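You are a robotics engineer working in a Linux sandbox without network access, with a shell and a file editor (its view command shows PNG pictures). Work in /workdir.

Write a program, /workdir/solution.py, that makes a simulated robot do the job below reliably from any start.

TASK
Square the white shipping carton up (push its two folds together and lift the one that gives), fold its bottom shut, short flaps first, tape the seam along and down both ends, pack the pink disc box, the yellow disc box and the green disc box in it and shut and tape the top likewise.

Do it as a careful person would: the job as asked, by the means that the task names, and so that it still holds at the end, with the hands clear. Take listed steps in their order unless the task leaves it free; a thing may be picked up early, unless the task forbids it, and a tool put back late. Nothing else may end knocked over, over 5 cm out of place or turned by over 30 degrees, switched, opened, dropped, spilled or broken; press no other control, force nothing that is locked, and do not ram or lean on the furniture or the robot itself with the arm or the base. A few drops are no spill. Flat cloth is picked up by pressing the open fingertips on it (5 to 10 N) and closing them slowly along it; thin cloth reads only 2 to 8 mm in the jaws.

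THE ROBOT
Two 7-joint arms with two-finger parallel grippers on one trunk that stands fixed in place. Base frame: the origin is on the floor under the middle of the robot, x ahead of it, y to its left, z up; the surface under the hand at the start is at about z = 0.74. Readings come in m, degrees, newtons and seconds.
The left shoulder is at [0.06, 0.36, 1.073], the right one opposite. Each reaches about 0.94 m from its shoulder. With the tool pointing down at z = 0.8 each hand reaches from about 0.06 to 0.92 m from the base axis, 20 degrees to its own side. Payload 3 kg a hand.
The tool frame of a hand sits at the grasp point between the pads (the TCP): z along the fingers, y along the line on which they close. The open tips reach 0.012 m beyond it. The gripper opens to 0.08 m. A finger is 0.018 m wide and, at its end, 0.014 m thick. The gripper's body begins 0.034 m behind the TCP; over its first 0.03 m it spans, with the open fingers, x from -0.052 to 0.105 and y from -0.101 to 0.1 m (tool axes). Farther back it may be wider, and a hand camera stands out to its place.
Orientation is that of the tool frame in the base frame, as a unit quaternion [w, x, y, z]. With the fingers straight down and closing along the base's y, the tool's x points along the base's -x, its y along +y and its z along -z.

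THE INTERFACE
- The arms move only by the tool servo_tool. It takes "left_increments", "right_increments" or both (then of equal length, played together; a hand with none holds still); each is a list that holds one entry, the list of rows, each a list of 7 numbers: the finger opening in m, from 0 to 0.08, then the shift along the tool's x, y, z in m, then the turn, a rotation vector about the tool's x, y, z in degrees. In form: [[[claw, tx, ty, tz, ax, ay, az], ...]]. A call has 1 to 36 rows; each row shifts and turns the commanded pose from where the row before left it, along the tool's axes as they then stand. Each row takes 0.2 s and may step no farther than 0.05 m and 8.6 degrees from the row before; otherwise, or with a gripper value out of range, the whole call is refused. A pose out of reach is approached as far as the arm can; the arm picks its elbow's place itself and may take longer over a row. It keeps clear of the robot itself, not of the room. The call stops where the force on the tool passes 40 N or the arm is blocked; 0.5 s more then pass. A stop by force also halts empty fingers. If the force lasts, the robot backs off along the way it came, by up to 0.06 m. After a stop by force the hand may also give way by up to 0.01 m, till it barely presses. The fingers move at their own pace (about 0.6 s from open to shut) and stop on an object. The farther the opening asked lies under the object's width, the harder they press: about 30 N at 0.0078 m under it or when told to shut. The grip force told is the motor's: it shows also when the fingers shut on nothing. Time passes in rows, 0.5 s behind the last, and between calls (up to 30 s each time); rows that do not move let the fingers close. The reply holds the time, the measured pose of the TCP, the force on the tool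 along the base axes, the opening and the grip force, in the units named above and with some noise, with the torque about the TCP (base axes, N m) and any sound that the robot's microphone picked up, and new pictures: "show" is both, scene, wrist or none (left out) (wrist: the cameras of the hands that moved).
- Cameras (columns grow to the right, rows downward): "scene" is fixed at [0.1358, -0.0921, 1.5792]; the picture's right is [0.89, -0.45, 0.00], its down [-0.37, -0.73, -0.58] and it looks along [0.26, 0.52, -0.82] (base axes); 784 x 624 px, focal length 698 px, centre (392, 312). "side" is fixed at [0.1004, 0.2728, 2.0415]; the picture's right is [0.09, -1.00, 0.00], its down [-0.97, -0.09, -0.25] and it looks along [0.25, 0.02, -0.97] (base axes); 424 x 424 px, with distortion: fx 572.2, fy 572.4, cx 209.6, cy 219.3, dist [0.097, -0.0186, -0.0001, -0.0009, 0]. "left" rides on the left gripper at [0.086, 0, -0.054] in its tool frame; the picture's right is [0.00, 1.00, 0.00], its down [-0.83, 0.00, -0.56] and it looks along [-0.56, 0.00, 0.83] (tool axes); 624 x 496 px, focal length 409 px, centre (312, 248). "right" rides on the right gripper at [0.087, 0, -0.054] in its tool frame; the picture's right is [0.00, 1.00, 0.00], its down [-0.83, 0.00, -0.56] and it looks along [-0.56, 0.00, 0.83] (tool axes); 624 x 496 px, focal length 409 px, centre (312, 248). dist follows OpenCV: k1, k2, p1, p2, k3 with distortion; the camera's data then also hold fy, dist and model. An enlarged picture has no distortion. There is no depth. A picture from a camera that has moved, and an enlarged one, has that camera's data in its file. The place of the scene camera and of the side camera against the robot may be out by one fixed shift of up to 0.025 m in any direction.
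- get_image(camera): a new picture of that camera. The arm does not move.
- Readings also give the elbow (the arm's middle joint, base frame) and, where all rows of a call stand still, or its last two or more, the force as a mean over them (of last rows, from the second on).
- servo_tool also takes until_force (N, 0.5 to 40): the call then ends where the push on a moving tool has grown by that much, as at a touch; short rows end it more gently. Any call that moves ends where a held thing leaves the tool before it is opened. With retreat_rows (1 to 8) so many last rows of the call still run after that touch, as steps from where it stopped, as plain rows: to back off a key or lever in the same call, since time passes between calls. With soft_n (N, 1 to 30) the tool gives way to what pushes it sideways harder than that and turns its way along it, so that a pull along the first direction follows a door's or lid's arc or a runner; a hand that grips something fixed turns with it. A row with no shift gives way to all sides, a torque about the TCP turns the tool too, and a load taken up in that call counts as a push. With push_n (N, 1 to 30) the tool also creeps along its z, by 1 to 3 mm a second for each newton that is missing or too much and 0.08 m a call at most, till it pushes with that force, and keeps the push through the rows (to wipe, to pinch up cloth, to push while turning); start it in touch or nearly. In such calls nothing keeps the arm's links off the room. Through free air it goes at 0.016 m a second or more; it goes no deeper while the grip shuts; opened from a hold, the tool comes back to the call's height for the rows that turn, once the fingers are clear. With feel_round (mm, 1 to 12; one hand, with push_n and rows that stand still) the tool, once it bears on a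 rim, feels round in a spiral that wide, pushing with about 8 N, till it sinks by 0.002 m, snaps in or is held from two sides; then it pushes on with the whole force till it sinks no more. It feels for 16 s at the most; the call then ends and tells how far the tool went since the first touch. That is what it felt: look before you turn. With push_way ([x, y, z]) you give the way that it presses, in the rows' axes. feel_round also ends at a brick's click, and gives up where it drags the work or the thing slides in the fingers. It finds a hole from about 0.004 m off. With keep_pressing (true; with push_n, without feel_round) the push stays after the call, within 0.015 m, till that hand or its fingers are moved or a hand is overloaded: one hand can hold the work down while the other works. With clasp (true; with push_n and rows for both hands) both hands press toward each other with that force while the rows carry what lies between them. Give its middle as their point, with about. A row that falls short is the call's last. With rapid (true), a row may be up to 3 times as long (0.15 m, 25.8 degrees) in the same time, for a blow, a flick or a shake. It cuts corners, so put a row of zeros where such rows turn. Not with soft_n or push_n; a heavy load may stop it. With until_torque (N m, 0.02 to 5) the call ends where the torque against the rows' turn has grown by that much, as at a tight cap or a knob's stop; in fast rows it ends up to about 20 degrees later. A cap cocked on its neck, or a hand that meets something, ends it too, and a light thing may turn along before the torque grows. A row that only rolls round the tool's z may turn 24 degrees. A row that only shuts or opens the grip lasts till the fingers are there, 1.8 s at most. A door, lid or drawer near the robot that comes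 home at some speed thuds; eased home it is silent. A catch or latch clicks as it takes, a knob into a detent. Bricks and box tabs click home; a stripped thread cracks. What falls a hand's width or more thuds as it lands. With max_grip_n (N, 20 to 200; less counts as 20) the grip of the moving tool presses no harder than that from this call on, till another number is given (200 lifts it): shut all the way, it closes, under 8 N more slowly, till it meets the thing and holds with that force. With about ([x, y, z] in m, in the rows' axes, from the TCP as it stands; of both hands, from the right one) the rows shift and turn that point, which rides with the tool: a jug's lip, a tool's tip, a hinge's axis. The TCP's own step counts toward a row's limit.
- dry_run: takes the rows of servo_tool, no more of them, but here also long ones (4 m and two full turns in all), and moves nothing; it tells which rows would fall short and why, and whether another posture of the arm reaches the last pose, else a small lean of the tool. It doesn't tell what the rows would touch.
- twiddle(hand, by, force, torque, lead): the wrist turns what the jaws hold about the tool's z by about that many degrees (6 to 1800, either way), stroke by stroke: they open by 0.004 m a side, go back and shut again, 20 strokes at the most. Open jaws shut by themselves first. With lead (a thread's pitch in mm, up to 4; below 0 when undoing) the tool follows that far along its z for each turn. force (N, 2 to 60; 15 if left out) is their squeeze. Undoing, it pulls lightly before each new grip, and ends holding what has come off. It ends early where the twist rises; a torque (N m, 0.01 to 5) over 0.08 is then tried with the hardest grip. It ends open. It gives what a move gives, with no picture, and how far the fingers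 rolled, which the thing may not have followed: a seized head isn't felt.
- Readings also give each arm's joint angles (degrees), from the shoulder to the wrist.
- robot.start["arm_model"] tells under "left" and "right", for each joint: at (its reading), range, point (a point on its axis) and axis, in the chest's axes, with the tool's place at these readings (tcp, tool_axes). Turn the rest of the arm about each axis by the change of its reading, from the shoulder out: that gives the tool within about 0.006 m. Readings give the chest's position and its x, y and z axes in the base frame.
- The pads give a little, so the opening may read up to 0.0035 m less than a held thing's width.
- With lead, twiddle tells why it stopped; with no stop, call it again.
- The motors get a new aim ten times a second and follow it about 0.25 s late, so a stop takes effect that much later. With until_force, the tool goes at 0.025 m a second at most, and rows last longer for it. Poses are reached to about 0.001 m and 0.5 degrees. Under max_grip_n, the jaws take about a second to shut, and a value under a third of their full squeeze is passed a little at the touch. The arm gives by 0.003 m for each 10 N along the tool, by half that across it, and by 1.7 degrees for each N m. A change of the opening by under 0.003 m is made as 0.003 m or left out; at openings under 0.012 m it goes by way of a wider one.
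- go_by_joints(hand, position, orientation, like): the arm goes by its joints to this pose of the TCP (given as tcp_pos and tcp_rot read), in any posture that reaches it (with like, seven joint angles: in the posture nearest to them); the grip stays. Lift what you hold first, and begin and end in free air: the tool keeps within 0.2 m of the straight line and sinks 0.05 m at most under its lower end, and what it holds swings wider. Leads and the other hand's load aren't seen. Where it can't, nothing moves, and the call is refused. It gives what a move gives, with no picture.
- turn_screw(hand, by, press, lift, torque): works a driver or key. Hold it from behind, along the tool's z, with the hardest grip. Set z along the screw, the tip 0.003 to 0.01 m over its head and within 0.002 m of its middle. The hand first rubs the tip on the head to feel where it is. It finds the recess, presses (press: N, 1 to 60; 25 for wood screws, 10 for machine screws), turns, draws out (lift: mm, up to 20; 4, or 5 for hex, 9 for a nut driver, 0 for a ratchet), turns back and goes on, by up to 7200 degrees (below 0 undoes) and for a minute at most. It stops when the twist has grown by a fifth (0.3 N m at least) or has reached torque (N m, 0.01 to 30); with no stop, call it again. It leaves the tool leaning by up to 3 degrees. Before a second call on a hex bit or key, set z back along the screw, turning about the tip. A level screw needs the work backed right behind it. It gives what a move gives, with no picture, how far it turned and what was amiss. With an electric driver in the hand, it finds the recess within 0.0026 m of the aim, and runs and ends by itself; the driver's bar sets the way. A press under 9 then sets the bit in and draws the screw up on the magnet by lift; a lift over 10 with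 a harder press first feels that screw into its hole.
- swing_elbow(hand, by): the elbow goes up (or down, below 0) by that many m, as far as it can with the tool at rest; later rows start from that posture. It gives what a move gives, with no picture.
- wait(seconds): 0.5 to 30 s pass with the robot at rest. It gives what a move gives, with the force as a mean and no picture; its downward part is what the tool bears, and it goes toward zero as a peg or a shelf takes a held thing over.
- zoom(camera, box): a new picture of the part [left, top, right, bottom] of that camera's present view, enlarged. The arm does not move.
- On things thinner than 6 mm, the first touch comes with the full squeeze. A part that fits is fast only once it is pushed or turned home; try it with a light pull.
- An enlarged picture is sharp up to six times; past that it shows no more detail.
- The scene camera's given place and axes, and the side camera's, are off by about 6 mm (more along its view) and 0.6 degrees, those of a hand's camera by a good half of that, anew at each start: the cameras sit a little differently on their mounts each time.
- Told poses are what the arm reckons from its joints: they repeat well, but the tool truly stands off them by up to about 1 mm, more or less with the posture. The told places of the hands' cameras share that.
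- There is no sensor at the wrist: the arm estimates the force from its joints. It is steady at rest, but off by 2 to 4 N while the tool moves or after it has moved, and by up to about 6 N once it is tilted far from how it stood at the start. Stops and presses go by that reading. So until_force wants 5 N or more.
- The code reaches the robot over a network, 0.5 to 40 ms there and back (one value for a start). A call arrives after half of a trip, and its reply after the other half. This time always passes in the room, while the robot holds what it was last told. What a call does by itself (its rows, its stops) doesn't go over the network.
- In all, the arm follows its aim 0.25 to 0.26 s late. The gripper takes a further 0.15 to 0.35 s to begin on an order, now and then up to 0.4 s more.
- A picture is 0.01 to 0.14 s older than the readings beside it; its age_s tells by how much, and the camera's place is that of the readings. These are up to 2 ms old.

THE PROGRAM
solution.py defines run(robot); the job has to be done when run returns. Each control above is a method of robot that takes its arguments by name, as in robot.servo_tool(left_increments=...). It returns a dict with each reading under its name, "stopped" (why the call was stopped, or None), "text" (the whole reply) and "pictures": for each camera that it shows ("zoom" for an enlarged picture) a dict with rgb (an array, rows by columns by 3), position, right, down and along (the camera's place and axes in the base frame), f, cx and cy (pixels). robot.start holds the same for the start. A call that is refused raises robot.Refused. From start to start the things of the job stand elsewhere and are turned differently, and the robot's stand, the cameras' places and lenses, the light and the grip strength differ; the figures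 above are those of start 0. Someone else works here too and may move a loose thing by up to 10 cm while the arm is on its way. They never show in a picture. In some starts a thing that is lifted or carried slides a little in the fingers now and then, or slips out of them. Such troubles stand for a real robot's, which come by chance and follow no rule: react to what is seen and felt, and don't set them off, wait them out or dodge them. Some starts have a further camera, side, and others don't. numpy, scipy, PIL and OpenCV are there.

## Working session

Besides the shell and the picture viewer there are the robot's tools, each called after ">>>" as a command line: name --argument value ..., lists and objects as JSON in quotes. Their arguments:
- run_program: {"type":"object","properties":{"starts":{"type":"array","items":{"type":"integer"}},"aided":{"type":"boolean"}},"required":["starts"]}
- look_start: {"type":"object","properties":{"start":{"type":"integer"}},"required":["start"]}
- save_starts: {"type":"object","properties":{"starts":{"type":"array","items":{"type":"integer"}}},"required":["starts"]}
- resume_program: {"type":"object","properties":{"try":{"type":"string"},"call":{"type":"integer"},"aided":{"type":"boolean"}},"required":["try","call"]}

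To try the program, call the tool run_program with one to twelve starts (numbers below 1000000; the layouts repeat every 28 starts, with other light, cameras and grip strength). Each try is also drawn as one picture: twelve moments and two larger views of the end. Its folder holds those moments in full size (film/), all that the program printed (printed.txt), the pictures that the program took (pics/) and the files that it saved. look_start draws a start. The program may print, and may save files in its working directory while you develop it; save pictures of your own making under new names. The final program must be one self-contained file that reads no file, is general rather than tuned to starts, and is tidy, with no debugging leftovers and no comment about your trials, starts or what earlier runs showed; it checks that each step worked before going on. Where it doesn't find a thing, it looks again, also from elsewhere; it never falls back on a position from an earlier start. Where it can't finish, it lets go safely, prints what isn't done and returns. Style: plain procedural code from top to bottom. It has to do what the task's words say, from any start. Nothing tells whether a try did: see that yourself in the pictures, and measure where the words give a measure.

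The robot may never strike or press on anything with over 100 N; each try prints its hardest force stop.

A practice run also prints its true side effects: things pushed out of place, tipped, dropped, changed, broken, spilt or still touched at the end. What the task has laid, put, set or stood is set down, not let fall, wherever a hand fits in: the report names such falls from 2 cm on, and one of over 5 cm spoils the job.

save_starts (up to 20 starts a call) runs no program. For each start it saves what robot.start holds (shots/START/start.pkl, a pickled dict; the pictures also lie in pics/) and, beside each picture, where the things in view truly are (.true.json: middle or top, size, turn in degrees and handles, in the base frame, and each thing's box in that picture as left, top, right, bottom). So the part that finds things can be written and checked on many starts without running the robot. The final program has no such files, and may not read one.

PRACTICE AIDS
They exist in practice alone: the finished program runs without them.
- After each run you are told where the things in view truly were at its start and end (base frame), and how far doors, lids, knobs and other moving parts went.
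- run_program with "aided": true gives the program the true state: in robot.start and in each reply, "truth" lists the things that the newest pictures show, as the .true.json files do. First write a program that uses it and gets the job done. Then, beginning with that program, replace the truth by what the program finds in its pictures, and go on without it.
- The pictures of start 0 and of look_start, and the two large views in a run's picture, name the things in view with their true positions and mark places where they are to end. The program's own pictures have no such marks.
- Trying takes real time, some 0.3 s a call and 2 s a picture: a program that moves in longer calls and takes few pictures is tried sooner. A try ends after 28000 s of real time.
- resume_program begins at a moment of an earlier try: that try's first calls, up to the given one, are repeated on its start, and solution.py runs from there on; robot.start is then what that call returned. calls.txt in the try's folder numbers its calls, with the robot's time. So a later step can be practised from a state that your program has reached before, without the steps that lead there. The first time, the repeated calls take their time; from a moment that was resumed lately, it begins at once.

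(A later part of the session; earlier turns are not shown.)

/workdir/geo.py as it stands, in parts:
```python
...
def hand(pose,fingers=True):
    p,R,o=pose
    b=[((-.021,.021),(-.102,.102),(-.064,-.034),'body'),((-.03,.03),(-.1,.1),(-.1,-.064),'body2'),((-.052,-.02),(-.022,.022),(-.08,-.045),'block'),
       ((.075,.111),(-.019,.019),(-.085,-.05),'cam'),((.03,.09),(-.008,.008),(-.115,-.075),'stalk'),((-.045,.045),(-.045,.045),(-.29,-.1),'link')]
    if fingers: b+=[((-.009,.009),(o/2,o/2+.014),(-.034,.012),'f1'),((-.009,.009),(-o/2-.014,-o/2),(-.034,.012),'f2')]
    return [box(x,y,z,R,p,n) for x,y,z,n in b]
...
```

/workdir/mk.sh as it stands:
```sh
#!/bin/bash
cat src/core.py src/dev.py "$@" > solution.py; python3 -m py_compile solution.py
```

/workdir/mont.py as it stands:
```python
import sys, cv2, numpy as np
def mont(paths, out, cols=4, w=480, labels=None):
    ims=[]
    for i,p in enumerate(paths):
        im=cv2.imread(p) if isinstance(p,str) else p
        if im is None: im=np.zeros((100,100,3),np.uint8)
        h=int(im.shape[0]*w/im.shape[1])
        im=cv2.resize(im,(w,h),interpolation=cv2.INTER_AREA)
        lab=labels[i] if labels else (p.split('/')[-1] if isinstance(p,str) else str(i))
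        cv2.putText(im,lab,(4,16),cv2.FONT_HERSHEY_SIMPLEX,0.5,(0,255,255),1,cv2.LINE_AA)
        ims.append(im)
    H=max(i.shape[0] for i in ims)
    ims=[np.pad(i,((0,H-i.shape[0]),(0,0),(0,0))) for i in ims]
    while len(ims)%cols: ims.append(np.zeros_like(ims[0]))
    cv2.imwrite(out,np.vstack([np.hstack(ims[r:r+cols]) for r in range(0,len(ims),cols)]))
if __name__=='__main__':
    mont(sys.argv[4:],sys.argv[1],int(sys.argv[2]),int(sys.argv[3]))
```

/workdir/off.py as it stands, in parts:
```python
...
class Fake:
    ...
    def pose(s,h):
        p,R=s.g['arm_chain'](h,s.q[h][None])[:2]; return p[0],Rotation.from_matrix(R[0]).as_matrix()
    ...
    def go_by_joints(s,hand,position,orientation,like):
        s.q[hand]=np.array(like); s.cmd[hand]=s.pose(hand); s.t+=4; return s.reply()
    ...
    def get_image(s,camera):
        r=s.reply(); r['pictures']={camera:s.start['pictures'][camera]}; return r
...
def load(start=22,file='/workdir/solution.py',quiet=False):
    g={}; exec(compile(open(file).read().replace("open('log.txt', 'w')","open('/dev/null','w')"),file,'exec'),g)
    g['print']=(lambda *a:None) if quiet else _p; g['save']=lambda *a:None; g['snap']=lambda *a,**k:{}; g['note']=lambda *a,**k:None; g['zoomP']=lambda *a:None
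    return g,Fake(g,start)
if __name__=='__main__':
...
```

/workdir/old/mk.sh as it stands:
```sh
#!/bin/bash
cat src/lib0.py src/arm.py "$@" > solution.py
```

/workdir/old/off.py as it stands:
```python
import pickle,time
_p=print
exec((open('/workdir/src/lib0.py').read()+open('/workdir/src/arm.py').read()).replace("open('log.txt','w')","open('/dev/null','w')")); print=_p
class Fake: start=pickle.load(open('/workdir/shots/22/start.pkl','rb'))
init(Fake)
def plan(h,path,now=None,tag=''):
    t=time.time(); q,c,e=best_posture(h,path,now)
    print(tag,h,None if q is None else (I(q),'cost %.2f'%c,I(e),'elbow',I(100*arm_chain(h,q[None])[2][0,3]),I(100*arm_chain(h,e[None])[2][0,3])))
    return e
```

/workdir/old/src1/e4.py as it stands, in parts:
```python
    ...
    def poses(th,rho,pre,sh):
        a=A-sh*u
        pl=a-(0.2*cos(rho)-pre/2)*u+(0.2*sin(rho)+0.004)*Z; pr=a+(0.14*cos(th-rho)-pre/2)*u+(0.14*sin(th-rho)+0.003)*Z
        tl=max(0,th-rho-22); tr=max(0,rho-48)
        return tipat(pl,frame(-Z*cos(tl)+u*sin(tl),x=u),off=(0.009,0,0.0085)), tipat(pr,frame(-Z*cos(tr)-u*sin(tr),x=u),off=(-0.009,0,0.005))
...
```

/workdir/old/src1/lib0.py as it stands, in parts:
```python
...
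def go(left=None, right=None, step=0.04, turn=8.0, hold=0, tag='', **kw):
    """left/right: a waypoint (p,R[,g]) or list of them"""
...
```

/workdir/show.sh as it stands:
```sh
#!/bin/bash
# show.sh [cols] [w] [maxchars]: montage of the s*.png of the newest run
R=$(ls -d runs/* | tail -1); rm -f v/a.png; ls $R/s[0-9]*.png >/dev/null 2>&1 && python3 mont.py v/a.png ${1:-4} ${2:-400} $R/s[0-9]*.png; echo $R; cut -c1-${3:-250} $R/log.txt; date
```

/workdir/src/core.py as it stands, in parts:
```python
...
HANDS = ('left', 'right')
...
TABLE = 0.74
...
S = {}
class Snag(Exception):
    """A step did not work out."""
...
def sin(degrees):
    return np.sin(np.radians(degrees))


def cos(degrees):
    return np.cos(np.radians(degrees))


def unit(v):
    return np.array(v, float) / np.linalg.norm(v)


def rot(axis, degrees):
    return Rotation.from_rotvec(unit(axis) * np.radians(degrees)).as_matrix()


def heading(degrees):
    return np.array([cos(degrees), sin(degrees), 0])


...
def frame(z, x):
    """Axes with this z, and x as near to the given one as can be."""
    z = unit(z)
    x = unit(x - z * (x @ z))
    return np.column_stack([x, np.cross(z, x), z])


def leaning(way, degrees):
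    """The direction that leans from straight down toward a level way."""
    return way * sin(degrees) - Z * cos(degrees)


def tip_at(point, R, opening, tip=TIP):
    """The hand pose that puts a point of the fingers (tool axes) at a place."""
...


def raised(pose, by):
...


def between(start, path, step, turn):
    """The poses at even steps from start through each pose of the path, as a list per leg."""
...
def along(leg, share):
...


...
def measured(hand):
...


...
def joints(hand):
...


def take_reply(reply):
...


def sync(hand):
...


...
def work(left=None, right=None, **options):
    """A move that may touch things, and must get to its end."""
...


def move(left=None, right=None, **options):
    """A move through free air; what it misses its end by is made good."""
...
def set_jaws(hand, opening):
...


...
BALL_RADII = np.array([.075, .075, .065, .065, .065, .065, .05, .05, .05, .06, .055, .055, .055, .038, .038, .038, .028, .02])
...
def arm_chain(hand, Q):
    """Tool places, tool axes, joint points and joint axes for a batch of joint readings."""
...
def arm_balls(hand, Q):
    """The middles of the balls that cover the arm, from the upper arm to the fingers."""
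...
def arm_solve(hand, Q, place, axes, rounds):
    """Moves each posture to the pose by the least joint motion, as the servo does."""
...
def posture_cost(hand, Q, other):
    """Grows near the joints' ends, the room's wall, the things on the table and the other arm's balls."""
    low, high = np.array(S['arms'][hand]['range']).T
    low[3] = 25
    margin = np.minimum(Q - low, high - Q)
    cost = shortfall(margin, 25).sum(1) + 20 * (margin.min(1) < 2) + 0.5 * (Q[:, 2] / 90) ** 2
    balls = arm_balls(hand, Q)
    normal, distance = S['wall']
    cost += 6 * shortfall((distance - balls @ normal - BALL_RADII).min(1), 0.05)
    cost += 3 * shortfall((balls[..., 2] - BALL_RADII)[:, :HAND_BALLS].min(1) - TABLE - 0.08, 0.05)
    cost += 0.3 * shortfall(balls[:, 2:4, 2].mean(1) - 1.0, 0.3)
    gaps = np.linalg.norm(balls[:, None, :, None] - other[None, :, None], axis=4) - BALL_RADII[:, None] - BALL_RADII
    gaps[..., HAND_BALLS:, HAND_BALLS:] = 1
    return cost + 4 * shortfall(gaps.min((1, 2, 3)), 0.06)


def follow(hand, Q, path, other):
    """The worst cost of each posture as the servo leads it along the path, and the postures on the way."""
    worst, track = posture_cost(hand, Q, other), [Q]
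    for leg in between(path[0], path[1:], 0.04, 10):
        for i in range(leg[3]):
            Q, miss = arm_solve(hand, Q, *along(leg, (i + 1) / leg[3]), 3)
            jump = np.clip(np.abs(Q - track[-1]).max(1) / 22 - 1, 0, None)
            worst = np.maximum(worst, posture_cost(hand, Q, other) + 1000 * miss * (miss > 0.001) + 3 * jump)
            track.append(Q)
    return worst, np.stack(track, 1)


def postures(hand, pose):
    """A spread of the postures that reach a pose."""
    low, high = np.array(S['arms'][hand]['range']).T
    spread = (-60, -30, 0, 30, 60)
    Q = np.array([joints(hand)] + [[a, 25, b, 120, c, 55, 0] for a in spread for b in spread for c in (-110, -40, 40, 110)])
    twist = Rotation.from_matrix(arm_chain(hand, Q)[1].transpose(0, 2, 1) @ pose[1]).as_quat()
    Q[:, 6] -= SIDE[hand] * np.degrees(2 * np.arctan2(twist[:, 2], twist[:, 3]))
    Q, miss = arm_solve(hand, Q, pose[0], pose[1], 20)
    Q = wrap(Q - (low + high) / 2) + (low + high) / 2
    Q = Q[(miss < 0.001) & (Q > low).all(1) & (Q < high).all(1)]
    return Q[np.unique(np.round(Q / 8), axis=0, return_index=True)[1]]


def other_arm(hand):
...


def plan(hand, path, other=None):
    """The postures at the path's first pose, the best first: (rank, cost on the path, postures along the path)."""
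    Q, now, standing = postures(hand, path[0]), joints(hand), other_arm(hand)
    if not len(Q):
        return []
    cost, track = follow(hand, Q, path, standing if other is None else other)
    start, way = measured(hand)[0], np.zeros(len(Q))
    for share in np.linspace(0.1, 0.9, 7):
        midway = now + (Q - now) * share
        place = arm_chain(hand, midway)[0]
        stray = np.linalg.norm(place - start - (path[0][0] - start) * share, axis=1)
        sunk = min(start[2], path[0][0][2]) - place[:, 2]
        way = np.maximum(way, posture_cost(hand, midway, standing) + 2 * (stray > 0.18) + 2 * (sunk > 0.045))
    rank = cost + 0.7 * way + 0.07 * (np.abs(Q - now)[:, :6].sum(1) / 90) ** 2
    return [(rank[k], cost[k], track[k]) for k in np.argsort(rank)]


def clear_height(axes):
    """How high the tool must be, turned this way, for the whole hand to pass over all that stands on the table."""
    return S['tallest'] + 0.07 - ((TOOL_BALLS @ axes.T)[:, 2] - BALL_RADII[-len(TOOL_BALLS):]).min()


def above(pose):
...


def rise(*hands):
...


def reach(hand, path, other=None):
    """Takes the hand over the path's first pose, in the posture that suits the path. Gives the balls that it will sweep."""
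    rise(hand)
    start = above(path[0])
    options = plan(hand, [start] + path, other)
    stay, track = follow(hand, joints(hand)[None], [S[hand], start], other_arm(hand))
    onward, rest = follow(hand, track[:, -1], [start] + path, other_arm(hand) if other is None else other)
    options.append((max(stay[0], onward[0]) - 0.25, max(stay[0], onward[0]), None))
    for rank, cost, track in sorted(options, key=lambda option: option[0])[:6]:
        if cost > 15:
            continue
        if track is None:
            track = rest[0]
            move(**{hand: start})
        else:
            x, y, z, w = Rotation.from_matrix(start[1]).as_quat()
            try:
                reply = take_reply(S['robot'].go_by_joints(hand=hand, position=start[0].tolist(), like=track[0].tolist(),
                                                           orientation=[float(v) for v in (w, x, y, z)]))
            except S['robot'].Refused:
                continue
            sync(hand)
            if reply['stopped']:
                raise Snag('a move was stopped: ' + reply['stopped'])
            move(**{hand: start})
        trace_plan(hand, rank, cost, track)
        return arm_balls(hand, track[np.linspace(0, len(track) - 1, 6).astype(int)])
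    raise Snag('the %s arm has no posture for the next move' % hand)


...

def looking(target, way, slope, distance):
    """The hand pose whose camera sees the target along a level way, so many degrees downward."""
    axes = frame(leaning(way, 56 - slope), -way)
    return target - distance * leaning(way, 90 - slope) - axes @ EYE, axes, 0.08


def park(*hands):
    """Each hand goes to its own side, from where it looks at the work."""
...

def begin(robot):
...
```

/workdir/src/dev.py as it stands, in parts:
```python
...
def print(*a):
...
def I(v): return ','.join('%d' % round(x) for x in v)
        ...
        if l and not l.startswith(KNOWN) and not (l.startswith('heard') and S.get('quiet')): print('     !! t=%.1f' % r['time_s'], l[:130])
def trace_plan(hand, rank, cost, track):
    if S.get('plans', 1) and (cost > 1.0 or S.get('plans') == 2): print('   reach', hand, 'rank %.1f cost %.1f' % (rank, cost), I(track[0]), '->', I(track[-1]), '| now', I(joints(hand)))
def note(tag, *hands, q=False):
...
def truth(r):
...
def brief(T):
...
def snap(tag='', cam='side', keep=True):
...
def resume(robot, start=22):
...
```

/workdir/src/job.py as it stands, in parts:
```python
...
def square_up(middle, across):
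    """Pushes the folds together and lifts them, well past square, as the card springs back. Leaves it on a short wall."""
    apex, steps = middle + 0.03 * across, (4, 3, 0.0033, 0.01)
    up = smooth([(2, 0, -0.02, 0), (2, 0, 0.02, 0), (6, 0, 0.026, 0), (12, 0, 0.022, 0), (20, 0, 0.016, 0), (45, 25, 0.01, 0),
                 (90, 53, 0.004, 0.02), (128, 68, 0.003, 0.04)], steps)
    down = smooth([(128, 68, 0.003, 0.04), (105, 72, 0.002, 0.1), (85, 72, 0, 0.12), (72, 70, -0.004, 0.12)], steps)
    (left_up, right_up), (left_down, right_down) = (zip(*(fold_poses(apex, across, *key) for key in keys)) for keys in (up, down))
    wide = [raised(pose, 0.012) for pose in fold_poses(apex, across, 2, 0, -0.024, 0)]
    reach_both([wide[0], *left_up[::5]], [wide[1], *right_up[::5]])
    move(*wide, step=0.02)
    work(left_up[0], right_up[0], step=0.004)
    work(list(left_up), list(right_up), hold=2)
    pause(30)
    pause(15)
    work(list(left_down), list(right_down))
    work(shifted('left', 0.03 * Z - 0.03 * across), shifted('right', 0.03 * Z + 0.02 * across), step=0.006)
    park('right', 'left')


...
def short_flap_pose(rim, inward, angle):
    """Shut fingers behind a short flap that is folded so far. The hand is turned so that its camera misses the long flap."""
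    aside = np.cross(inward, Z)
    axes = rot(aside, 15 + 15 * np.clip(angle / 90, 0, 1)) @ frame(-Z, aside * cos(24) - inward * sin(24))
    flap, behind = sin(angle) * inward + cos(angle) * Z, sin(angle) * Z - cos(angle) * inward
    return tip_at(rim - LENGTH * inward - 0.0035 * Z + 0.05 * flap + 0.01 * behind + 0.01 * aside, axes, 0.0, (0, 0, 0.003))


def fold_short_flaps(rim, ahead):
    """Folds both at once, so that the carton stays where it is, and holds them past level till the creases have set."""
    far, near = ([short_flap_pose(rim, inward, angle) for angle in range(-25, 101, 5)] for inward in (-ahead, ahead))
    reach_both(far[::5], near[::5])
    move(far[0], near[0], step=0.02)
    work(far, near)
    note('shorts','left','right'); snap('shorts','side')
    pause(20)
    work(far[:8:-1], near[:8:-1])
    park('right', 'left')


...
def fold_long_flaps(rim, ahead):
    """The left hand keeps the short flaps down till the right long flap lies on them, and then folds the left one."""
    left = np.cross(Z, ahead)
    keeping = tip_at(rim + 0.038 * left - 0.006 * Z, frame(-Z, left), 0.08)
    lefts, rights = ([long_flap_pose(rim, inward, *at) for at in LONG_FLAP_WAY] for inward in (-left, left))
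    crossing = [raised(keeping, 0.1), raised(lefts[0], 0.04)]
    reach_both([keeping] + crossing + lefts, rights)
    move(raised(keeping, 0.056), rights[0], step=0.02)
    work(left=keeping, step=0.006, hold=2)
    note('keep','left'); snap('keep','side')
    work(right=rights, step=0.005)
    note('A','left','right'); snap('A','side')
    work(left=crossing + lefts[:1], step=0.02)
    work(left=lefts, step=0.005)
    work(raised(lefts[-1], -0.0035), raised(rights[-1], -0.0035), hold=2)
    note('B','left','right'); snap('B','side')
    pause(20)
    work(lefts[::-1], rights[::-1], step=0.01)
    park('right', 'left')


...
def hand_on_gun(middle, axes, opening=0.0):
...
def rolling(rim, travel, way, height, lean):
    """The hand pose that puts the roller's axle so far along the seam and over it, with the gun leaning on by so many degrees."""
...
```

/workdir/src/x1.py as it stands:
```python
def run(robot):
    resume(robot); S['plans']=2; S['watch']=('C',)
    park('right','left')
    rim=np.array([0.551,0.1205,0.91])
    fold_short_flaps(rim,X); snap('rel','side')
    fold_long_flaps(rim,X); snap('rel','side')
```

```bash
cd /workdir; python3 - <<'E'
s=open('src/core.py').read()
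a=s.index('def plan(hand'); b=s.index('def clear_height')
s=s[:a]+'''def plan(hand, path, other):
    """The ways to get over the path's first pose, the best first: (rank, postures along the path, whether by the joints)."""
    path = [above(path[0])] + path
    now, standing, Q = joints(hand)[None], other_arm(hand), postures(hand, path[0])
    at_rest = posture_cost(hand, now, standing)[0]
    way, track = follow(hand, now, [S[hand], path[0]], standing)
    start, ways = measured(hand)[0], np.zeros(len(Q))
    for share in np.linspace(0.1, 0.9, 7) if len(Q) else ():
        midway = now + (Q - now) * share
        place = arm_chain(hand, midway)[0]
        stray = np.linalg.norm(place - start - (path[0][0] - start) * share, axis=1)
        sunk = min(start[2], path[0][0][2]) - place[:, 2]
        ways = np.maximum(ways, posture_cost(hand, midway, standing) + 2 * (stray > 0.18) + 2 * (sunk > 0.045))
    effort = np.append(0.25 + 0.07 * (np.abs(Q - now)[:, :6].sum(1) / 90) ** 2, 0)
    cost, tracks = follow(hand, np.vstack([Q, track[:, -1]]), path, other)
    rank = cost + effort + 0.7 * np.clip(np.append(ways, way) - np.maximum(cost, at_rest), 0, None)
    return [(rank[k], tracks[k], k < len(Q)) for k in np.argsort(rank) if rank[k] < 15]


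def swept(hand, track):
    return arm_balls(hand, track[np.linspace(0, len(track) - 1, 6).astype(int)])


'''+s[b:]
a=s.index('def reach(hand'); b=s.index('def looking')
s=s[:a]+'''def travel(hand, pose, ways):
    """Takes the first of these ways that the robot will go. Gives the postures planned from there on."""
    x, y, z, w = Rotation.from_matrix(pose[1]).as_quat()
    for rank, track, by_joints in ways[:6]:
        if by_joints:
            try:
                reply = take_reply(S['robot'].go_by_joints(hand=hand, position=pose[0].tolist(), like=track[0].tolist(),
                                                           orientation=[float(v) for v in (w, x, y, z)]))
            except S['robot'].Refused:
                continue
            sync(hand)
            if reply['stopped']:
                raise Snag('a move was stopped: ' + reply['stopped'])
        move(**{hand: pose})
        trace_plan(hand, rank, by_joints, track)
        return track
    raise Snag('the %s arm has no posture for the next move' % hand)


def reach(hand, path):
    """Takes the hand over the path's first pose, in a posture that suits the whole path."""
    rise(hand)
    travel(hand, above(path[0]), plan(hand, path, other_arm(hand)))


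def reach_both(left, right):
    """Likewise for both hands, in postures that keep the arms apart."""
    rise(*HANDS)
    ways = plan('left', left, other_arm('left'))[:5]
    after = [min([way[0] for way in plan('right', right, swept('left', track))] + [15]) for _, track, _ in ways]
    order = np.argsort([way[0] + rank for way, rank in zip(ways, after)])
    track = travel('left', above(left[0]), [ways[k] for k in order])
    travel('right', above(right[0]), plan('right', right, swept('left', track)))


'''+s[b:]
open('src/core.py','w').write(s)
s=open('src/dev.py').read()
s=s.replace("""def trace_plan(hand, rank, cost, track):
    if S.get('plans', 1) and (cost > 1.0 or S.get('plans') == 2): print('   reach', hand, 'rank %.1f cost %.1f' % (rank, cost), I(track[0]), '->', I(track[-1]), '| now', I(joints(hand)))""",
"""def trace_plan(hand, rank, byj, track):
    off = np.abs(track[0] - joints(hand)).max()
    if S.get('plans', 1) and (rank > 1.5 or off > 10 or S.get('plans') == 2 and rank > 0.6): print('   reach', hand, 'rank %.1f' % rank, 'J' if byj else 's', I(track[0]), '->', I(track[-1]), '| now ' + I(joints(hand)) if off > 10 else '')""")
open('src/dev.py','w').write(s)
s=open('src/job.py').read()
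s=s.replace("0.05 * flap + 0.01 * behind","0.05 * flap + 0.016 * behind").replace("range(-25, 101, 5)","range(-20, 106, 5)")
open('src/job.py','w').write(s)
E
./mk.sh src/job.py src/x1.py; python3 off.py
```

```text
   reach right rank 5.0 s 43,2,13,115,-16,56,-2 -> 48,23,1,117,-51,29,25 
   reach left rank 1.2 s 9,-4,13,120,1,64,-68 -> 6,10,7,133,66,48,-128 
ok: 27 calls, 103 s, cpu 1.8
```

```bash
cd /workdir; cat > t2.py <<'E'
from geo import *
from off import Fake
f=Fake(g,22); begin(f)
N='sh up el el f3 f2 b13 b6 b0 wr t245 t2 t15 hb hb hb cam tip'.split()
def gaps(ql,qr):
    a,b=arm_balls('left',np.array([ql]))[0],arm_balls('right',np.array([qr]))[0]
    G=np.linalg.norm(a[:,None]-b[None],axis=2)-BALL_RADII[:,None]-BALL_RADII; G[13:,13:]=1
    i,j=np.unravel_index(G.argmin(),G.shape); print(N[i],N[j],round(G.min(),3),a[i].round(2),b[j].round(2))
rim=np.array([0.551,0.1205,0.91])
for a in (-20,40,105):
    l=postures('left',short_flap_pose(rim,-X,a)); l=l[np.abs(l[:,2]-15).argmin()]
    r=postures('right',short_flap_pose(rim,X,a)); r=r[np.abs(r[:,2]).argmin()]
    print(I(l),I(r)); gaps(l,r)
    l=postures('left',above(short_flap_pose(rim,-X,a))); l=l[np.abs(l[:,2]-15).argmin()]
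    r2=postures('right',above(short_flap_pose(rim,X,a))); r2=r2[np.abs(r2[:,2]).argmin()]
    gaps(l,r2); gaps(l,r)
E
python3 t2.py
```

```text
9,37,13,82,-3,76,-93 52,13,3,123,-22,37,5
el t245 0.064 [0.29 0.25 1.28] [0.35 0.11 1.19]
el t245 0.049 [0.28 0.26 1.3 ] [0.35 0.11 1.33]
el t245 0.081 [0.28 0.26 1.3 ] [0.35 0.11 1.19]
8,32,14,89,1,80,-93 53,16,-2,119,-29,35,8
b13 t245 0.04 [0.5  0.13 1.26] [0.38 0.11 1.19]
b13 t245 0.012 [0.49 0.14 1.36] [0.38 0.11 1.32]
b13 t245 0.1 [0.49 0.14 1.36] [0.38 0.11 1.19]
9,35,13,91,3,83,-94 50,23,-2,117,-50,29,25
b6 b0 0.03 [0.56 0.1  1.18] [0.47 0.02 1.13]
b13 t245 0.021 [0.49 0.14 1.36] [0.38 0.11 1.31]
hb b0 0.095 [0.58 0.16 1.19] [0.47 0.02 1.13]
```

```bash
cd /workdir; python3 - <<'E'
s=open('src/core.py').read()
a=s.index('def follow(hand'); b=s.index('def postures')
s=s[:a]+'''def follow(hand, Q, path, other):
    """The worst cost of each posture as the servo leads it along the path, and the postures at the path's poses.
    The other arm's balls are given for each pose, or once if it stands still."""
    other = np.broadcast_to(other, (len(path),) + other.shape[1:])
    worst, track = posture_cost(hand, Q, other[0]), [Q]
    for k, leg in enumerate(between(path[0], path[1:], 0.04, 10)):
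        for i in range(leg[3]):
            share, before = (i + 1) / leg[3], Q
            Q, miss = arm_solve(hand, Q, *along(leg, share), 3)
            jump = np.clip(np.abs(Q - before).max(1) / 22 - 1, 0, None)
            cost = posture_cost(hand, Q, other[k] * (1 - share) + other[k + 1] * share)
            worst = np.maximum(worst, cost + 1000 * miss * (miss > 0.001) + 3 * jump)
        track.append(Q)
    return worst, np.stack(track, 1)


'''+s[b:]
s=s.replace("""    gaps = np.linalg.norm(balls[:, None, :, None] - other[None, :, None], axis=4) - BALL_RADII[:, None] - BALL_RADII
""","""    gaps = np.linalg.norm(balls[:, :, None] - other, axis=3) - BALL_RADII[:, None] - BALL_RADII
""").replace("gaps.min((1, 2, 3))","gaps.min((1, 2))")
s=s.replace("posture_cost(hand, now, standing)[0]","posture_cost(hand, now, standing[0])[0]").replace("posture_cost(hand, midway, standing)","posture_cost(hand, midway, standing[0])")
a=s.index('def swept'); b=s.index('def clear_height'); s=s[:a]+s[b:]
a=s.index('def reach_both'); b=s.index('def looking')
s=s[:a]+'''def reach_both(*choices):
    """Likewise for both hands and two paths that are gone in step. Of several such pairs it takes the easiest, and tells which."""
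    rise(*HANDS)
    found = []
    for k, (left, right) in enumerate(choices):
        for way in plan('left', left, other_arm('left'))[:4]:
            found += [(way[0] + second[0], k, way) for second in plan('right', right, arm_balls('left', way[1]))[:1]]
    if not found:
        raise Snag('the arms have no postures for the next move')
    found.sort(key=lambda entry: entry[0])
    best = found[0][1]
    left, right = choices[best]
    track = travel('left', above(left[0]), [way for _, k, way in found if k == best])
    travel('right', above(right[0]), plan('right', right, arm_balls('left', track)))
    return best


'''+s[b:]
open('src/core.py','w').write(s)
s=open('src/job.py').read()
s=s.replace("reach_both([wide[0], *left_up[::5]], [wide[1], *right_up[::5]])","reach_both(([wide[0], *left_up[::5]], [wide[1], *right_up[::5]]))")
s=s.replace("""    reach_both(far[::5], near[::5])
    move(far[0], near[0], step=0.02)
    work(far, near)
""","""    left, right = (near, far) if reach_both((far[::5], near[::5]), (near[::5], far[::5])) else (far, near)
    move(left[0], right[0], step=0.02)
    work(left, right)
""").replace("work(far[:8:-1], near[:8:-1])","work(left[:8:-1], right[:8:-1])")
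s=s.replace("reach_both([keeping] + crossing + lefts, rights)","reach_both(([keeping] * 2 + crossing + lefts[::6], rights[:1] + rights[-1:] * 5))")
open('src/job.py','w').write(s)
E
./mk.sh src/job.py src/x1.py; python3 off.py
```

```text
   reach right rank 1.4 s 43,2,13,115,-16,56,-2 -> 48,23,1,117,-51,29,25 
   reach right rank 0.9 s 36,-11,4,112,1,77,-15 -> 36,-11,4,112,1,77,-15 
   reach left rank 1.1 s 20,-4,3,120,0,64,-68 -> 17,10,-4,133,67,49,-129 
ok: 26 calls, 100 s, cpu 1.7
```

```bash
cd /workdir; cat > src/truth.py <<'E'


def grab(tag, cams=('left', 'right', 'scene')):
    T, pics = {}, {}
    for cam in cams:
        r = S['robot'].get_image(camera=cam); t = truth(r); pics[cam] = r['pictures'][cam]
        boxes = T.get('boxes', [])
        boxes += [b for b in t.get('boxes', []) if not any(np.allclose(b['centre'], c['centre'], atol=0.005) for c in boxes)]
        T.update(t); T['boxes'] = boxes
    S['g'] = S.get('g', 0) + 1
    if not getattr(S['robot'], 'offline', 0):
        pickle.dump((pics, T), open('g%02d_%s.pkl' % (S['g'], tag), 'wb'))
        print('   <%s>' % tag + brief(T))
    return T


def see_standing(tag):
    """rim middle and seam direction"""
    T = grab(tag)
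    if not T.get('C'): return S['place'] + 0.17 * Z, S['ahead']
    front = np.array(T['C']['centre'])
    back = np.array(T['C back wall']['centre']) if 'C back wall' in T else np.array([*(2 * np.array(T['C inside']['top']) - front)[:2], front[2]])
    ahead = heading(T['C']['yaw'])
    for n in ('C front bottom flap', 'C front top flap'):
        if n in T: ahead = unit(np.array(T[n]['axis']) * [1, 1, 0])
    return (front + back) / 2 + 0.05 * Z, ahead * np.sign(ahead @ S['ahead'])


def see_gun():
    T = grab('gun', ('right',)).get('red tape gun') or dict(centre=[0.589, -0.186, 0.769], yaw=10)
    return np.array(T['centre']), rot(Z, T['yaw'])
E
cat >> src/job.py <<'E'


def holding_poses(top, ahead):
    """Where the left hand presses: astride the seam at its near end, and later beside the tape."""
    left = np.cross(Z, ahead)
    return (tip_at(top - 0.075 * ahead - 0.004 * Z, frame(-Z, -ahead), 0.045),
            tip_at(top + 0.03 * ahead + 0.052 * left - 0.004 * Z, frame(leaning(-left, 45), left), 0.04, (0.009, 0, 0.012)))
E
cat > src/x1.py <<'E'
def run(robot):
    resume(robot); S['plans']=2; S['watch']=('C',)
    park('right','left')
    fold_short_flaps(*see_standing('open'))
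    fold_long_flaps(*see_standing('short'))
    rim,ahead=see_standing('long'); top=rim+0.0015*Z
    gun=see_gun(); t=-ahead
    h1,h2=holding_poses(top,ahead)
    grasp=hand_on_gun(*gun,0.07)
    way=[rolling(top,t,*k) for k in ((-0.135,0.08,-18),(-0.125,-0.05,-18),(-0.1,0.01,-18),(0.01,0.01,-10),(0.01,0.01,-10),(0.1,0.01,60),(0.115,-0.05,60),(0.115,-0.05,20))]
    lifted=raised(hand_on_gun(*gun),0.27)
    reach_both(([h1]*6+[h2]*4,[grasp,lifted]+way))
    move(left=raised(h1,0.06)); work(left=h1,step=0.005,hold=3); note('held','left',q=True)
    move(right=raised(grasp,0.05)); move(right=grasp,step=0.01); print(set_jaws('right',0))
    work(right=raised(S['right'],0.02),step=0.005); work(right=lifted,step=0.012); 
    move(right=way[0],turn=4,step=0.02); note('upright','left','right',q=True); snap('up','side'); snap('up','scene')
E
./mk.sh src/job.py src/truth.py src/x1.py; python3 off.py
```

```text
   reach right rank 1.5 s 43,2,13,115,-16,55,-2 -> 48,23,1,117,-51,29,26 
   reach right rank 0.9 s 36,-11,4,112,1,77,-15 -> 36,-11,4,112,1,77,-15 
   reach left rank 1.2 s 20,-4,3,120,0,64,-68 -> 17,10,-4,133,67,49,-129 
   reach left rank 3.1 J 59,-14,-27,129,-7,64,36 -> 35,16,-27,127,69,56,-131 
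   reach right rank 3.8 s 25,-12,-7,132,-4,48,10 -> 29,2,17,137,125,50,13 
0.0
ok: 47 calls, 129 s, cpu 2.9
```

```bash
cd /workdir; cat >> geo.py <<'E'
from off import Fake
NB='sh up el el f3 f2 b13 b6 b0 wr t245 t2 t15 hb hb hb cam tip'.split()
def fresh(start=22):
    f=Fake(g,start); begin(f); S['plans']=0; return f
def why(hand,track,other=None):
    low,high=np.array(S['arms'][hand]['range']).T; low[3]=25
    for k,q in enumerate(track):
        a=arm_balls(hand,q[None])[0]; m=np.minimum(q-low,high-q); w=S['wall'][1]-a@S['wall'][0]-BALL_RADII
        s='  %s %-30s lim q%d %2d wall %s %d low %d'%(hand[0],I(q),m.argmin()+1,m.min(),NB[w.argmin()],w.min()*1000,((a[:,2]-BALL_RADII)[:13].min()-TABLE)*1000)
        if other is not None:
            b=other[min(k,len(other)-1)]; G=np.linalg.norm(a[:,None]-b[None],axis=2)-BALL_RADII[:,None]-BALL_RADII; G[13:,13:]=1
            i,j=np.unravel_index(G.argmin(),G.shape); s+=' gap %s-%s %d'%(NB[i],NB[j],G.min()*1000)
        print(s)
def best_pair(left,right,show=True):
    found=[]
    for way in plan('left',left,other_arm('left')+[0,-5,0])[:5]:
        found+=[(way[0]+s[0],way,s) for s in plan('right',right,arm_balls('left',way[1]))[:1]]
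    if not found: return 99
    c,l,r=min(found,key=lambda e:e[0])
    if show: print('ranks %.1f %.1f'%(l[0],r[0])); why('left',l[1]); why('right',r[1],arm_balls('left',l[1]))
    return c
E
cat > t2.py <<'E'
from geo import *
fresh(); park('right','left')
top=np.array([0.551,0.1205,0.9115]); ahead=X; t=-X; gun=np.array([0.589,-0.186,0.769]),rot(Z,10)
h1,h2=holding_poses(top,ahead)
way=[rolling(top,t,*k) for k in ((-0.135,0.08,-18),(-0.125,-0.05,-18),(-0.1,0.01,-18),(0.01,0.01,-10),(0.01,0.01,-10),(0.1,0.01,60),(0.115,-0.05,60),(0.115,-0.05,20))]
best_pair([h1]*6+[h2]*4,[hand_on_gun(*gun),raised(hand_on_gun(*gun),0.27)]+way)
E
python3 t2.py
```

```text
ranks 1.1 3.8
  l 50,-13,-19,129,-5,64,34        lim q4 44 wall up 48 low 411
  l 51,3,-21,141,2,37,29           lim q4 33 wall sh 110 low 274
  l 51,3,-21,141,2,37,29           lim q4 33 wall sh 110 low 274
  l 51,3,-21,141,2,37,29           lim q4 33 wall sh 110 low 274
  l 51,3,-21,141,2,37,29           lim q4 33 wall sh 110 low 274
  l 51,3,-21,141,2,37,29           lim q4 33 wall sh 110 low 274
  l 51,3,-21,141,2,37,29           lim q4 33 wall sh 110 low 274
  l 28,15,-19,127,68,55,-130       lim q4 46 wall el 115 low 233
  l 28,15,-19,127,68,55,-130       lim q4 46 wall el 115 low 233
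  l 28,15,-19,127,68,55,-130       lim q4 46 wall el 115 low 233
  l 28,15,-19,127,68,55,-130       lim q4 46 wall el 115 low 233
  r 23,-12,-6,132,-4,48,9          lim q4 42 wall hb 647 low 412 gap t15-hb 190
  r 21,29,-3,138,1,1,7             lim q6 34 wall hb 647 low 122 gap t2-hb 181
  r 24,-8,-7,136,-4,40,10          lim q4 37 wall hb 647 low 392 gap hb-t2 179
  r 21,52,5,50,79,67,100           lim q7 18 wall tip 406 low 329 gap hb-t245 152
  r 20,56,7,59,83,65,86            lim q7 33 wall tip 406 low 225 gap b6-hb 141
  r 20,46,7,69,83,64,87            lim q7 32 wall tip 406 low 284 gap hb-t2 118
  r 21,22,12,103,94,57,66          lim q7 53 wall tip 406 low 321 gap hb-t2 1
  r 21,22,12,103,94,57,66          lim q7 53 wall tip 406 low 321 gap tip-b0 71
  r 32,-7,24,149,150,52,-40        lim q5 14 wall tip 406 low 257 gap hb-f2 189
  r 32,2,25,151,154,58,-49         lim q5 10 wall tip 406 low 197 gap hb-wr 209
  r 26,2,20,137,125,49,13          lim q4 37 wall tip 406 low 272 gap tip-wr 131
```

```bash
cd /workdir; sed -i 's/(0.01,0.01,-10),(0.01,0.01,-10),(0.1,0.01,60),(0.115,-0.05,60)/(0.0,0.01,-18),(0.0,0.01,-18),(0.1,0.01,48),(0.115,-0.05,48)/' src/x1.py; ./mk.sh src/job.py src/truth.py src/x1.py; python3 off.py
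```

```text
   reach right rank 1.5 s 43,2,13,115,-16,55,-2 -> 48,23,1,117,-51,29,26 
   reach right rank 0.9 s 36,-11,4,112,1,77,-15 -> 36,-11,4,112,1,77,-15 
   reach left rank 1.2 s 20,-4,3,120,0,64,-68 -> 17,10,-4,133,67,49,-129 
   reach left rank 3.1 J 59,-14,-27,129,-7,64,36 -> 35,16,-27,127,69,56,-131 
   reach right rank 1.1 s 25,-12,-7,132,-4,48,10 -> 29,2,17,137,125,50,13 
0.0
ok: 47 calls, 129 s, cpu 2.8
```

>>> resume_program --try "033_start22" --call 36 --aided true

```text
start 22: the program crashed; ended at 218 s after 43 calls; force stops 0; side effects: none; picture: runs/036_start22/film.png
truly, at the start (base frame, m): white shipping carton middle [0.57, 0.19, 0.741], turned -90.0 degrees; disc box middle [0.439, 0.422, 0.778], turned 115.0 degrees; white shipping carton inside top [0.525, 0.19, 0.813], turned -90.0 degrees; disc box middle [0.542, 0.429, 0.778], turned 42.0 degrees; disc box middle [0.754, 0.37, 0.778], turned 150.0 degrees; white shipping carton back bottom flap middle [0.485, 0.05, 0.75], turned to 0.0 degrees (shut 90.0, open 0.0); white shipping carton right bottom flap middle [0.488, 0.02, 0.744], turned to -0.0 degrees (shut 90.0, open 0.0); white shipping carton back wall middle [0.57, 0.05, 0.75], turned to 178.0 degrees (shut 90.0, open 0.0); white shipping carton right wall middle [0.57, 0.02, 0.744], turned to 2.0 degrees (shut 90.0, open 0.0); white shipping carton back top flap middle [0.655, 0.05, 0.75], turned to 0.0 degrees (shut 90.0, open 0.0); white shipping carton right top flap middle [0.652, 0.02, 0.744], turned to -0.0 degrees (shut 90.0, open 0.0); red tape gun middle [0.589, -0.186, 0.769], turned 10.0 degrees; white shipping carton front bottom flap middle [0.485, 0.19, 0.741], turned to 0.0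 degrees (shut 90.0, open 0.0); white shipping carton left bottom flap middle [0.488, 0.22, 0.747], turned to 0.0 degrees (shut 90.0, open 0.0); white shipping carton left wall middle [0.57, 0.22, 0.747], turned to 2.0 degrees (shut 90.0, open 0.0); white shipping carton front top flap middle [0.655, 0.19, 0.741], turned to 0.0 degrees (shut 90.0, open 0.0)
truly, at the end (base frame, m): white shipping carton middle [0.555, 0.198, 0.86], turned -176.0 degrees; disc box middle [0.439, 0.422, 0.778], turned 115.0 degrees; white shipping carton inside top [0.56, 0.127, 0.905], turned -176.0 degrees; disc box middle [0.542, 0.429, 0.778], turned 42.0 degrees; disc box middle [0.754, 0.37, 0.778], turned 150.0 degrees; white shipping carton front bottom flap middle [0.557, 0.17, 0.932], turned to 52.5 degrees (shut 90.0, open 0.0); white shipping carton back bottom flap middle [0.563, 0.083, 0.932], turned to 52.2 degrees (shut 90.0, open 0.0); white shipping carton right bottom flap middle [0.494, 0.122, 0.909], turned to 87.1 degrees (shut 90.0, open 0.0); white shipping carton left bottom flap middle [0.626, 0.131, 0.909], turned to 87.1 degrees (shut 90.0, open 0.0); white shipping carton back wall middle [0.565, 0.055, 0.86], turned to 90.0 degrees (shut 90.0, open 0.0); white shipping carton right wall middle [0.459, 0.119, 0.86], turned to 90.0 degrees (shut 90.0, open 0.0); white shipping carton left wall middle [0.661, 0.134, 0.86], turned to 90.0 degrees (shut 90.0, open 0.0); white shipping carton front top flap middle [0.555, 0.197, 0.775], turned to 1.6 degrees (shut 90.0, open 0.0); white shipping carton right top flap middle [0.459, 0.119, 0.778], turned to 0.2 degrees (shut 90.0, open 0.0)
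truly, parts that move: white shipping carton back bottom flap turns from 90 (shut) to 0 (open) degrees: 0 at the start, -1.1 to 90.3 on the way, 52.2 at the end; white shipping carton right bottom flap turns from 90 (shut) to 0 (open) degrees: -0 at the start, -0 to 112.6 on the way, 87.1 at the end; white shipping carton back wall turns from 90 (shut) to 0 (open) degrees: 178 at the start, 87.4 to 178 on the way, 90 at the end; white shipping carton right wall turns from 90 (shut) to 0 (open) degrees: 2 at the start, 2 to 92.6 on the way, 90 at the end; white shipping carton back top flap turns from 90 (shut) to 0 (open) degrees: 0 at the start, 0 to 3.9 on the way, 1.6 at the end; white shipping carton right top flap turns from 90 (shut) to 0 (open) degrees: -0 at the start, -0 to 0.2 on the way, 0.2 at the end; white shipping carton front bottom flap turns from 90 (shut) to 0 (open) degrees: 0 at the start, -0.4 to 90.3 on the way, 52.5 at the end; white shipping carton left bottom flap turns from 90 (shut) to 0 (open) degrees: 0 at the start, 0 to 103.5 on the way, 87.1 at the end
Traceback (most recent call last):
  File "solution.py", line 624, in run
    reach_both(([h1]*6+[h2]*4,[grasp,lifted]+way))
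    ~~~~~~~~~~^^^^^^^^^^^^^^^^^^^^^^^^^^^^^^^^^^^^
  File "solution.py", line 353, in reach_both
    raise Snag('the arms have no postures for the next move')
<run_path>.Snag: the arms have no postures for the next move
```

```bash
cd /workdir; ./show.sh 3 400; tail -3 $(ls -d runs/* | tail -1)/calls.txt
```

```text
runs/036_start22
   reach right rank 1.8 J -44,-38,87,114,32,61,-34 -> -66,-53,114,117,46,27,-40 
[shorts] t=130.4 | L p=602,129,913 e=1,-1,2 F=3,0,4 g=0.0 | R p=499,112,915 e=-1,1,3 F=-2,0,6 g=0.0
   <shorts> rbf=111 lbf=103 rw=93 | C 554,193,860 yaw -176 tilt 90
   reach right rank 0.6 J 8,-13,29,112,7,77,-20 -> 8,-13,29,112,7,77,-20 
   reach left rank 0.9 s 11,-3,11,118,1,65,-64 -> 8,10,6,133,69,45,-127 
[keep] t=172.7 | L p=559,157,917 e=0,-2,1 F=0,-1,5
   <keep> rbf=93 lbf=93 rw=91 | C 555,192,860 yaw -176 tilt 90
[A] t=178.5 | L p=559,156,917 e=0,-3,1 F=0,-3,3 | R p=564,88,929 e=0,-1,2 F=2,0,5
   <A> bbf=85 rbf=93 lbf=92 rw=91 ftf=5 btf=4 | C 554,198,860 yaw -176 tilt 90
[B] t=188.4 | L p=560,151,926 e=1,-2,2 F=3,-1,6 | R p=563,88,926 e=-1,-1,3 F=-1,-2,6
   <B> bbf=90 fbf=90 lbf=90 rbf=90 rw=91 btf=4 ftf=2 | C 554,197,860 yaw -176 tilt 90
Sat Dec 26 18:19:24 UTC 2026
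75 218.1 s get_image
76 218.1 s get_image
77 218.1 s get_image
```

View /workdir/v/a.png

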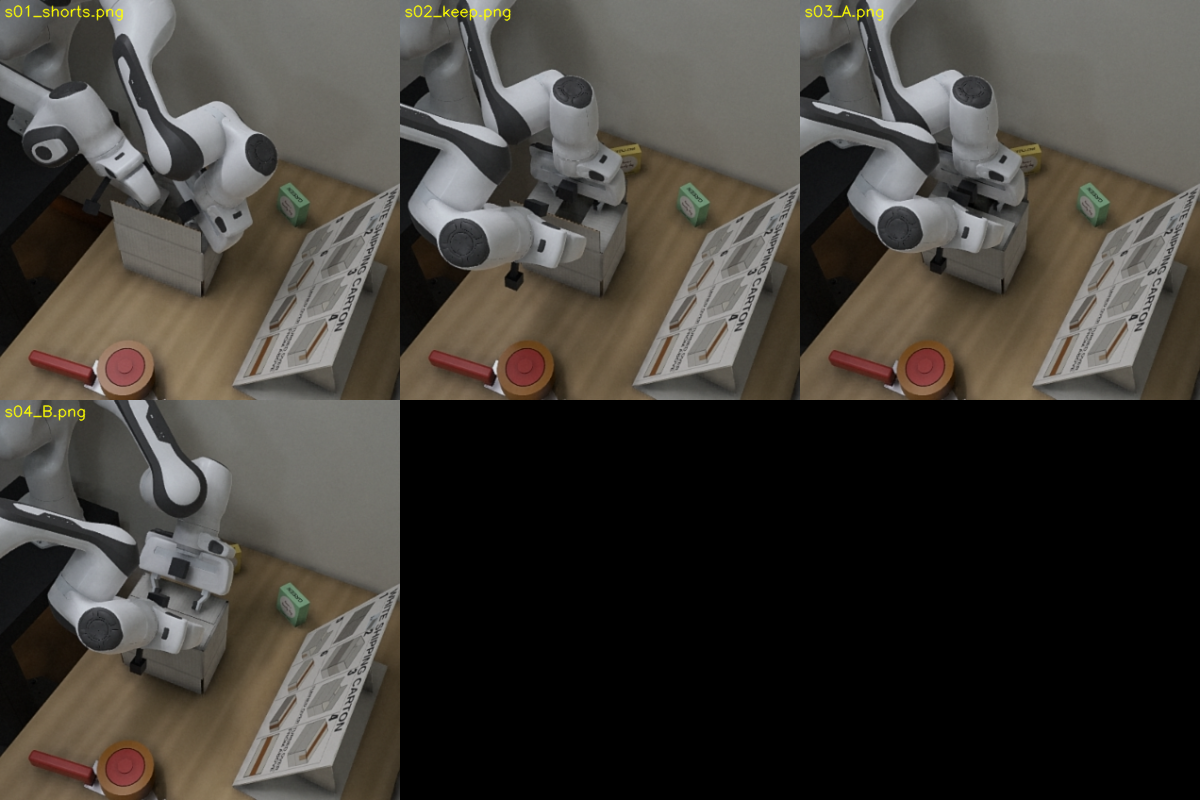

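```bash
cd /workdir; sed -i "s/if not getattr(S\['robot'\], 'offline', 0):/if not S.get('offline'):/" src/truth.py; sed -i "s/    return g,Fake(g,start)/    g['S']['offline']=1\n    return g,Fake(g,start)/" off.py
python3 - <<'E'
s=open('src/job.py').read()
a=s.index('def holding_poses')
s=s[:a]+'''def holding_path(top, ahead):
    """The left hand presses astride the seam at its near end, and later goes round the gun to press at the far end."""
    left = np.cross(Z, ahead)
    near = tip_at(top - 0.075 * ahead - 0.004 * Z, frame(-Z, -ahead), 0.045)
    far = tip_at(top + 0.07 * ahead + 0.025 * left - 0.004 * Z, frame(-Z, left * sin(30) - ahead * cos(30)), 0.03)
    return [near, raised(near, 0.06), (near[0] + 0.07 * Z + 0.16 * left + 0.02 * ahead, far[1], 0.03),
            (far[0] + 0.07 * Z + 0.13 * left,) + far[1:], raised(far, 0.03), far]
'''
open('src/job.py','w').write(s)
E
./mk.sh src/job.py src/truth.py src/x1.py; cat > t2.py <<'E'
from geo import *
import sys
def test(x,y,z,yaw,show=False):
    fresh(); S['place']=np.array([x,y,.74]); S['ahead']=heading(yaw); park('right','left')
    top=np.array([x,y,z]); ahead=heading(yaw); t=-ahead; gun=np.array([0.589,-0.186,0.769]),rot(Z,10)
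    h=holding_path(top,ahead)
    way=[rolling(top,t,*k) for k in ((-0.135,0.08,-18),(-0.125,-0.05,-18),(-0.1,0.01,-18),(0.0,0.01,-18),(0.0,0.01,-18),(0.0,0.01,-18),(0.085,0.01,48),(0.085,0.01,48),(0.085,0.01,48),(0.115,-0.05,48),(0.115,-0.05,20))]
    return best_pair(h[:1]*5+h+h[-1:]*2,[hand_on_gun(*gun),raised(hand_on_gun(*gun),0.27)]+way,show)
test(.56,.127,.9115,4,True)
for yaw in (-20,0,20):
  print('yaw',yaw)
  for y in (0.05,0.12,0.19): print(y,[[round(float(test(x,y,z,yaw)),1) for z in (.9115,.8475)] for x in (.47,.52,.57,.63)])
E
time python3 t2.py
```

```text
yaw -20
0.05 [[99.0, 99.0], [99.0, 99.0], [99.0, 99.0], [99.0, 99.0]]
0.12 [[99.0, 99.0], [99.0, 99.0], [99.0, 99.0], [99.0, 99.0]]
0.19 [[99.0, 99.0], [99.0, 99.0], [99.0, 99.0], [99.0, 99.0]]
yaw 0
0.05 [[3.9, 3.4], [4.5, 4.5], [5.7, 5.7], [99.0, 99.0]]
0.12 [[6.0, 5.6], [6.2, 6.2], [6.4, 5.9], [99.0, 99.0]]
0.19 [[99.0, 8.6], [7.9, 7.6], [99.0, 99.0], [99.0, 99.0]]
yaw 20
0.05 [[1.3, 1.5], [99.0, 2.1], [99.0, 99.0], [99.0, 99.0]]
0.12 [[1.8, 2.0], [99.0, 99.0], [99.0, 99.0], [99.0, 99.0]]
0.19 [[99.0, 99.0], [99.0, 99.0], [99.0, 99.0], [99.0, 99.0]]
real	1m25.634s
user	1m25.475s
sys	0m0.212s
```

```bash
cd /workdir; cat > t2.py <<'E'
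from geo import *
import geo
def paths(x,y,z,yaw):
    top=np.array([x,y,z]); ahead=heading(yaw); t=-ahead; gun=np.array([0.589,-0.186,0.769]),rot(Z,10)
    h=holding_path(top,ahead)
    way=[rolling(top,t,*k) for k in ((-0.135,0.08,-18),(-0.125,-0.05,-18),(-0.1,0.01,-18),(0.0,0.01,-18),(0.0,0.01,-18),(0.0,0.01,-18),(0.085,0.01,48),(0.085,0.01,48),(0.085,0.01,48),(0.115,-0.05,48),(0.115,-0.05,20))]
    return h[:1]*5+h+h[-1:]*2,[hand_on_gun(*gun),raised(hand_on_gun(*gun),0.27)]+way
fresh(); park('right','left')
best_pair(*paths(.52,.12,.9115,0))
l,r=paths(.56,.127,.9115,4)
for p in r[2:6]:
    Q=postures('right',p); c=posture_cost('right',Q,other_arm('right')[0]+[0,5,0]); print(I(p[0]*1000),[(I(Q[k]),round(c[k],1)) for k in np.argsort(c)[:3]])
E
time python3 t2.py | sed 's/np.float64//g'
```

```text
ranks 1.1 4.5
  l 18,-18,13,134,4,64,28          lim q4 40 wall up 75 low 408
  l 17,-1,15,146,1,36,31           lim q4 28 wall up 102 low 274
  l 17,-1,15,146,1,36,31           lim q4 28 wall up 102 low 274
  l 17,-1,15,146,1,36,31           lim q4 28 wall up 102 low 274
  l 17,-1,15,146,1,36,31           lim q4 28 wall up 102 low 274
  l 17,-1,15,146,1,36,31           lim q4 28 wall up 102 low 274
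  l 17,-1,15,146,1,36,31           lim q4 28 wall up 102 low 274
  l 17,-9,15,143,3,45,30           lim q4 30 wall up 90 low 334
  l 12,-17,-1,150,0,47,-19         lim q4 24 wall el 62 low 344
  l 11,4,-2,127,0,50,-21           lim q4 47 wall el 82 low 344
  l 19,13,4,121,-1,46,-7           lim q4 52 wall sh 116 low 304
  l 19,16,3,122,-1,42,-7           lim q4 51 wall sh 118 low 274
  l 19,16,3,122,-1,42,-7           lim q4 51 wall sh 118 low 274
  l 19,16,3,122,-1,42,-7           lim q4 51 wall sh 118 low 274
  r 23,-12,-6,132,-4,48,9          lim q4 42 wall hb 647 low 412 gap t15-hb 197
  r 21,29,-3,138,1,1,7             lim q6 34 wall hb 647 low 122 gap t245-hb 186
  r 24,-8,-7,136,-4,40,10          lim q4 37 wall hb 647 low 392 gap hb-t2 186
  r 22,43,4,65,82,66,94            lim q7 24 wall tip 406 low 340 gap hb-t245 152
  r 21,49,6,71,86,64,81            lim q7 38 wall tip 406 low 236 gap b6-hb 142
  r 21,39,6,79,87,63,83            lim q7 36 wall tip 406 low 292 gap hb-t2 118
  r 22,24,9,102,94,59,73           lim q7 45 wall tip 406 low 311 gap hb-t2 29
  r 22,24,9,102,94,59,73           lim q7 45 wall tip 406 low 311 gap hb-t15 30
  r 22,24,9,102,94,59,73           lim q7 45 wall tip 406 low 311 gap tip-t15 150
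  r 34,-10,22,147,143,47,-21       lim q5 20 wall tip 406 low 288 gap hb-b6 126
  r 34,-10,22,147,143,47,-21       lim q5 20 wall tip 406 low 288 gap hb-b6 38
  r 34,-10,22,147,143,47,-21       lim q5 20 wall tip 406 low 288 gap hb-b6 25
  r 35,-3,23,150,151,53,-32        lim q5 13 wall tip 406 low 228 gap hb-b0 78
  r 31,-1,18,140,129,49,11         lim q4 33 wall tip 406 low 272 gap hb-b0 -3
779,140,1149 []
769,140,1019 [('22,67,5,40,79,70,94', (0.3)), ('20,67,11,41,74,68,94', (0.3)), ('20,67,11,41,73,68,94', (0.3))]
745,138,1079 [('23,53,3,56,82,69,92', (0.0)), ('26,53,-3,56,87,71,91', (0.0)), ('22,53,6,57,80,68,92', (0.0))]
645,131,1079 [('29,32,-1,90,91,67,78', (0.0)), ('27,32,2,90,90,66,78', (0.0)), ('31,32,-4,90,93,68,78', (0.0))]
real	0m1.785s
user	0m1.822s
sys	0m0.119s
```

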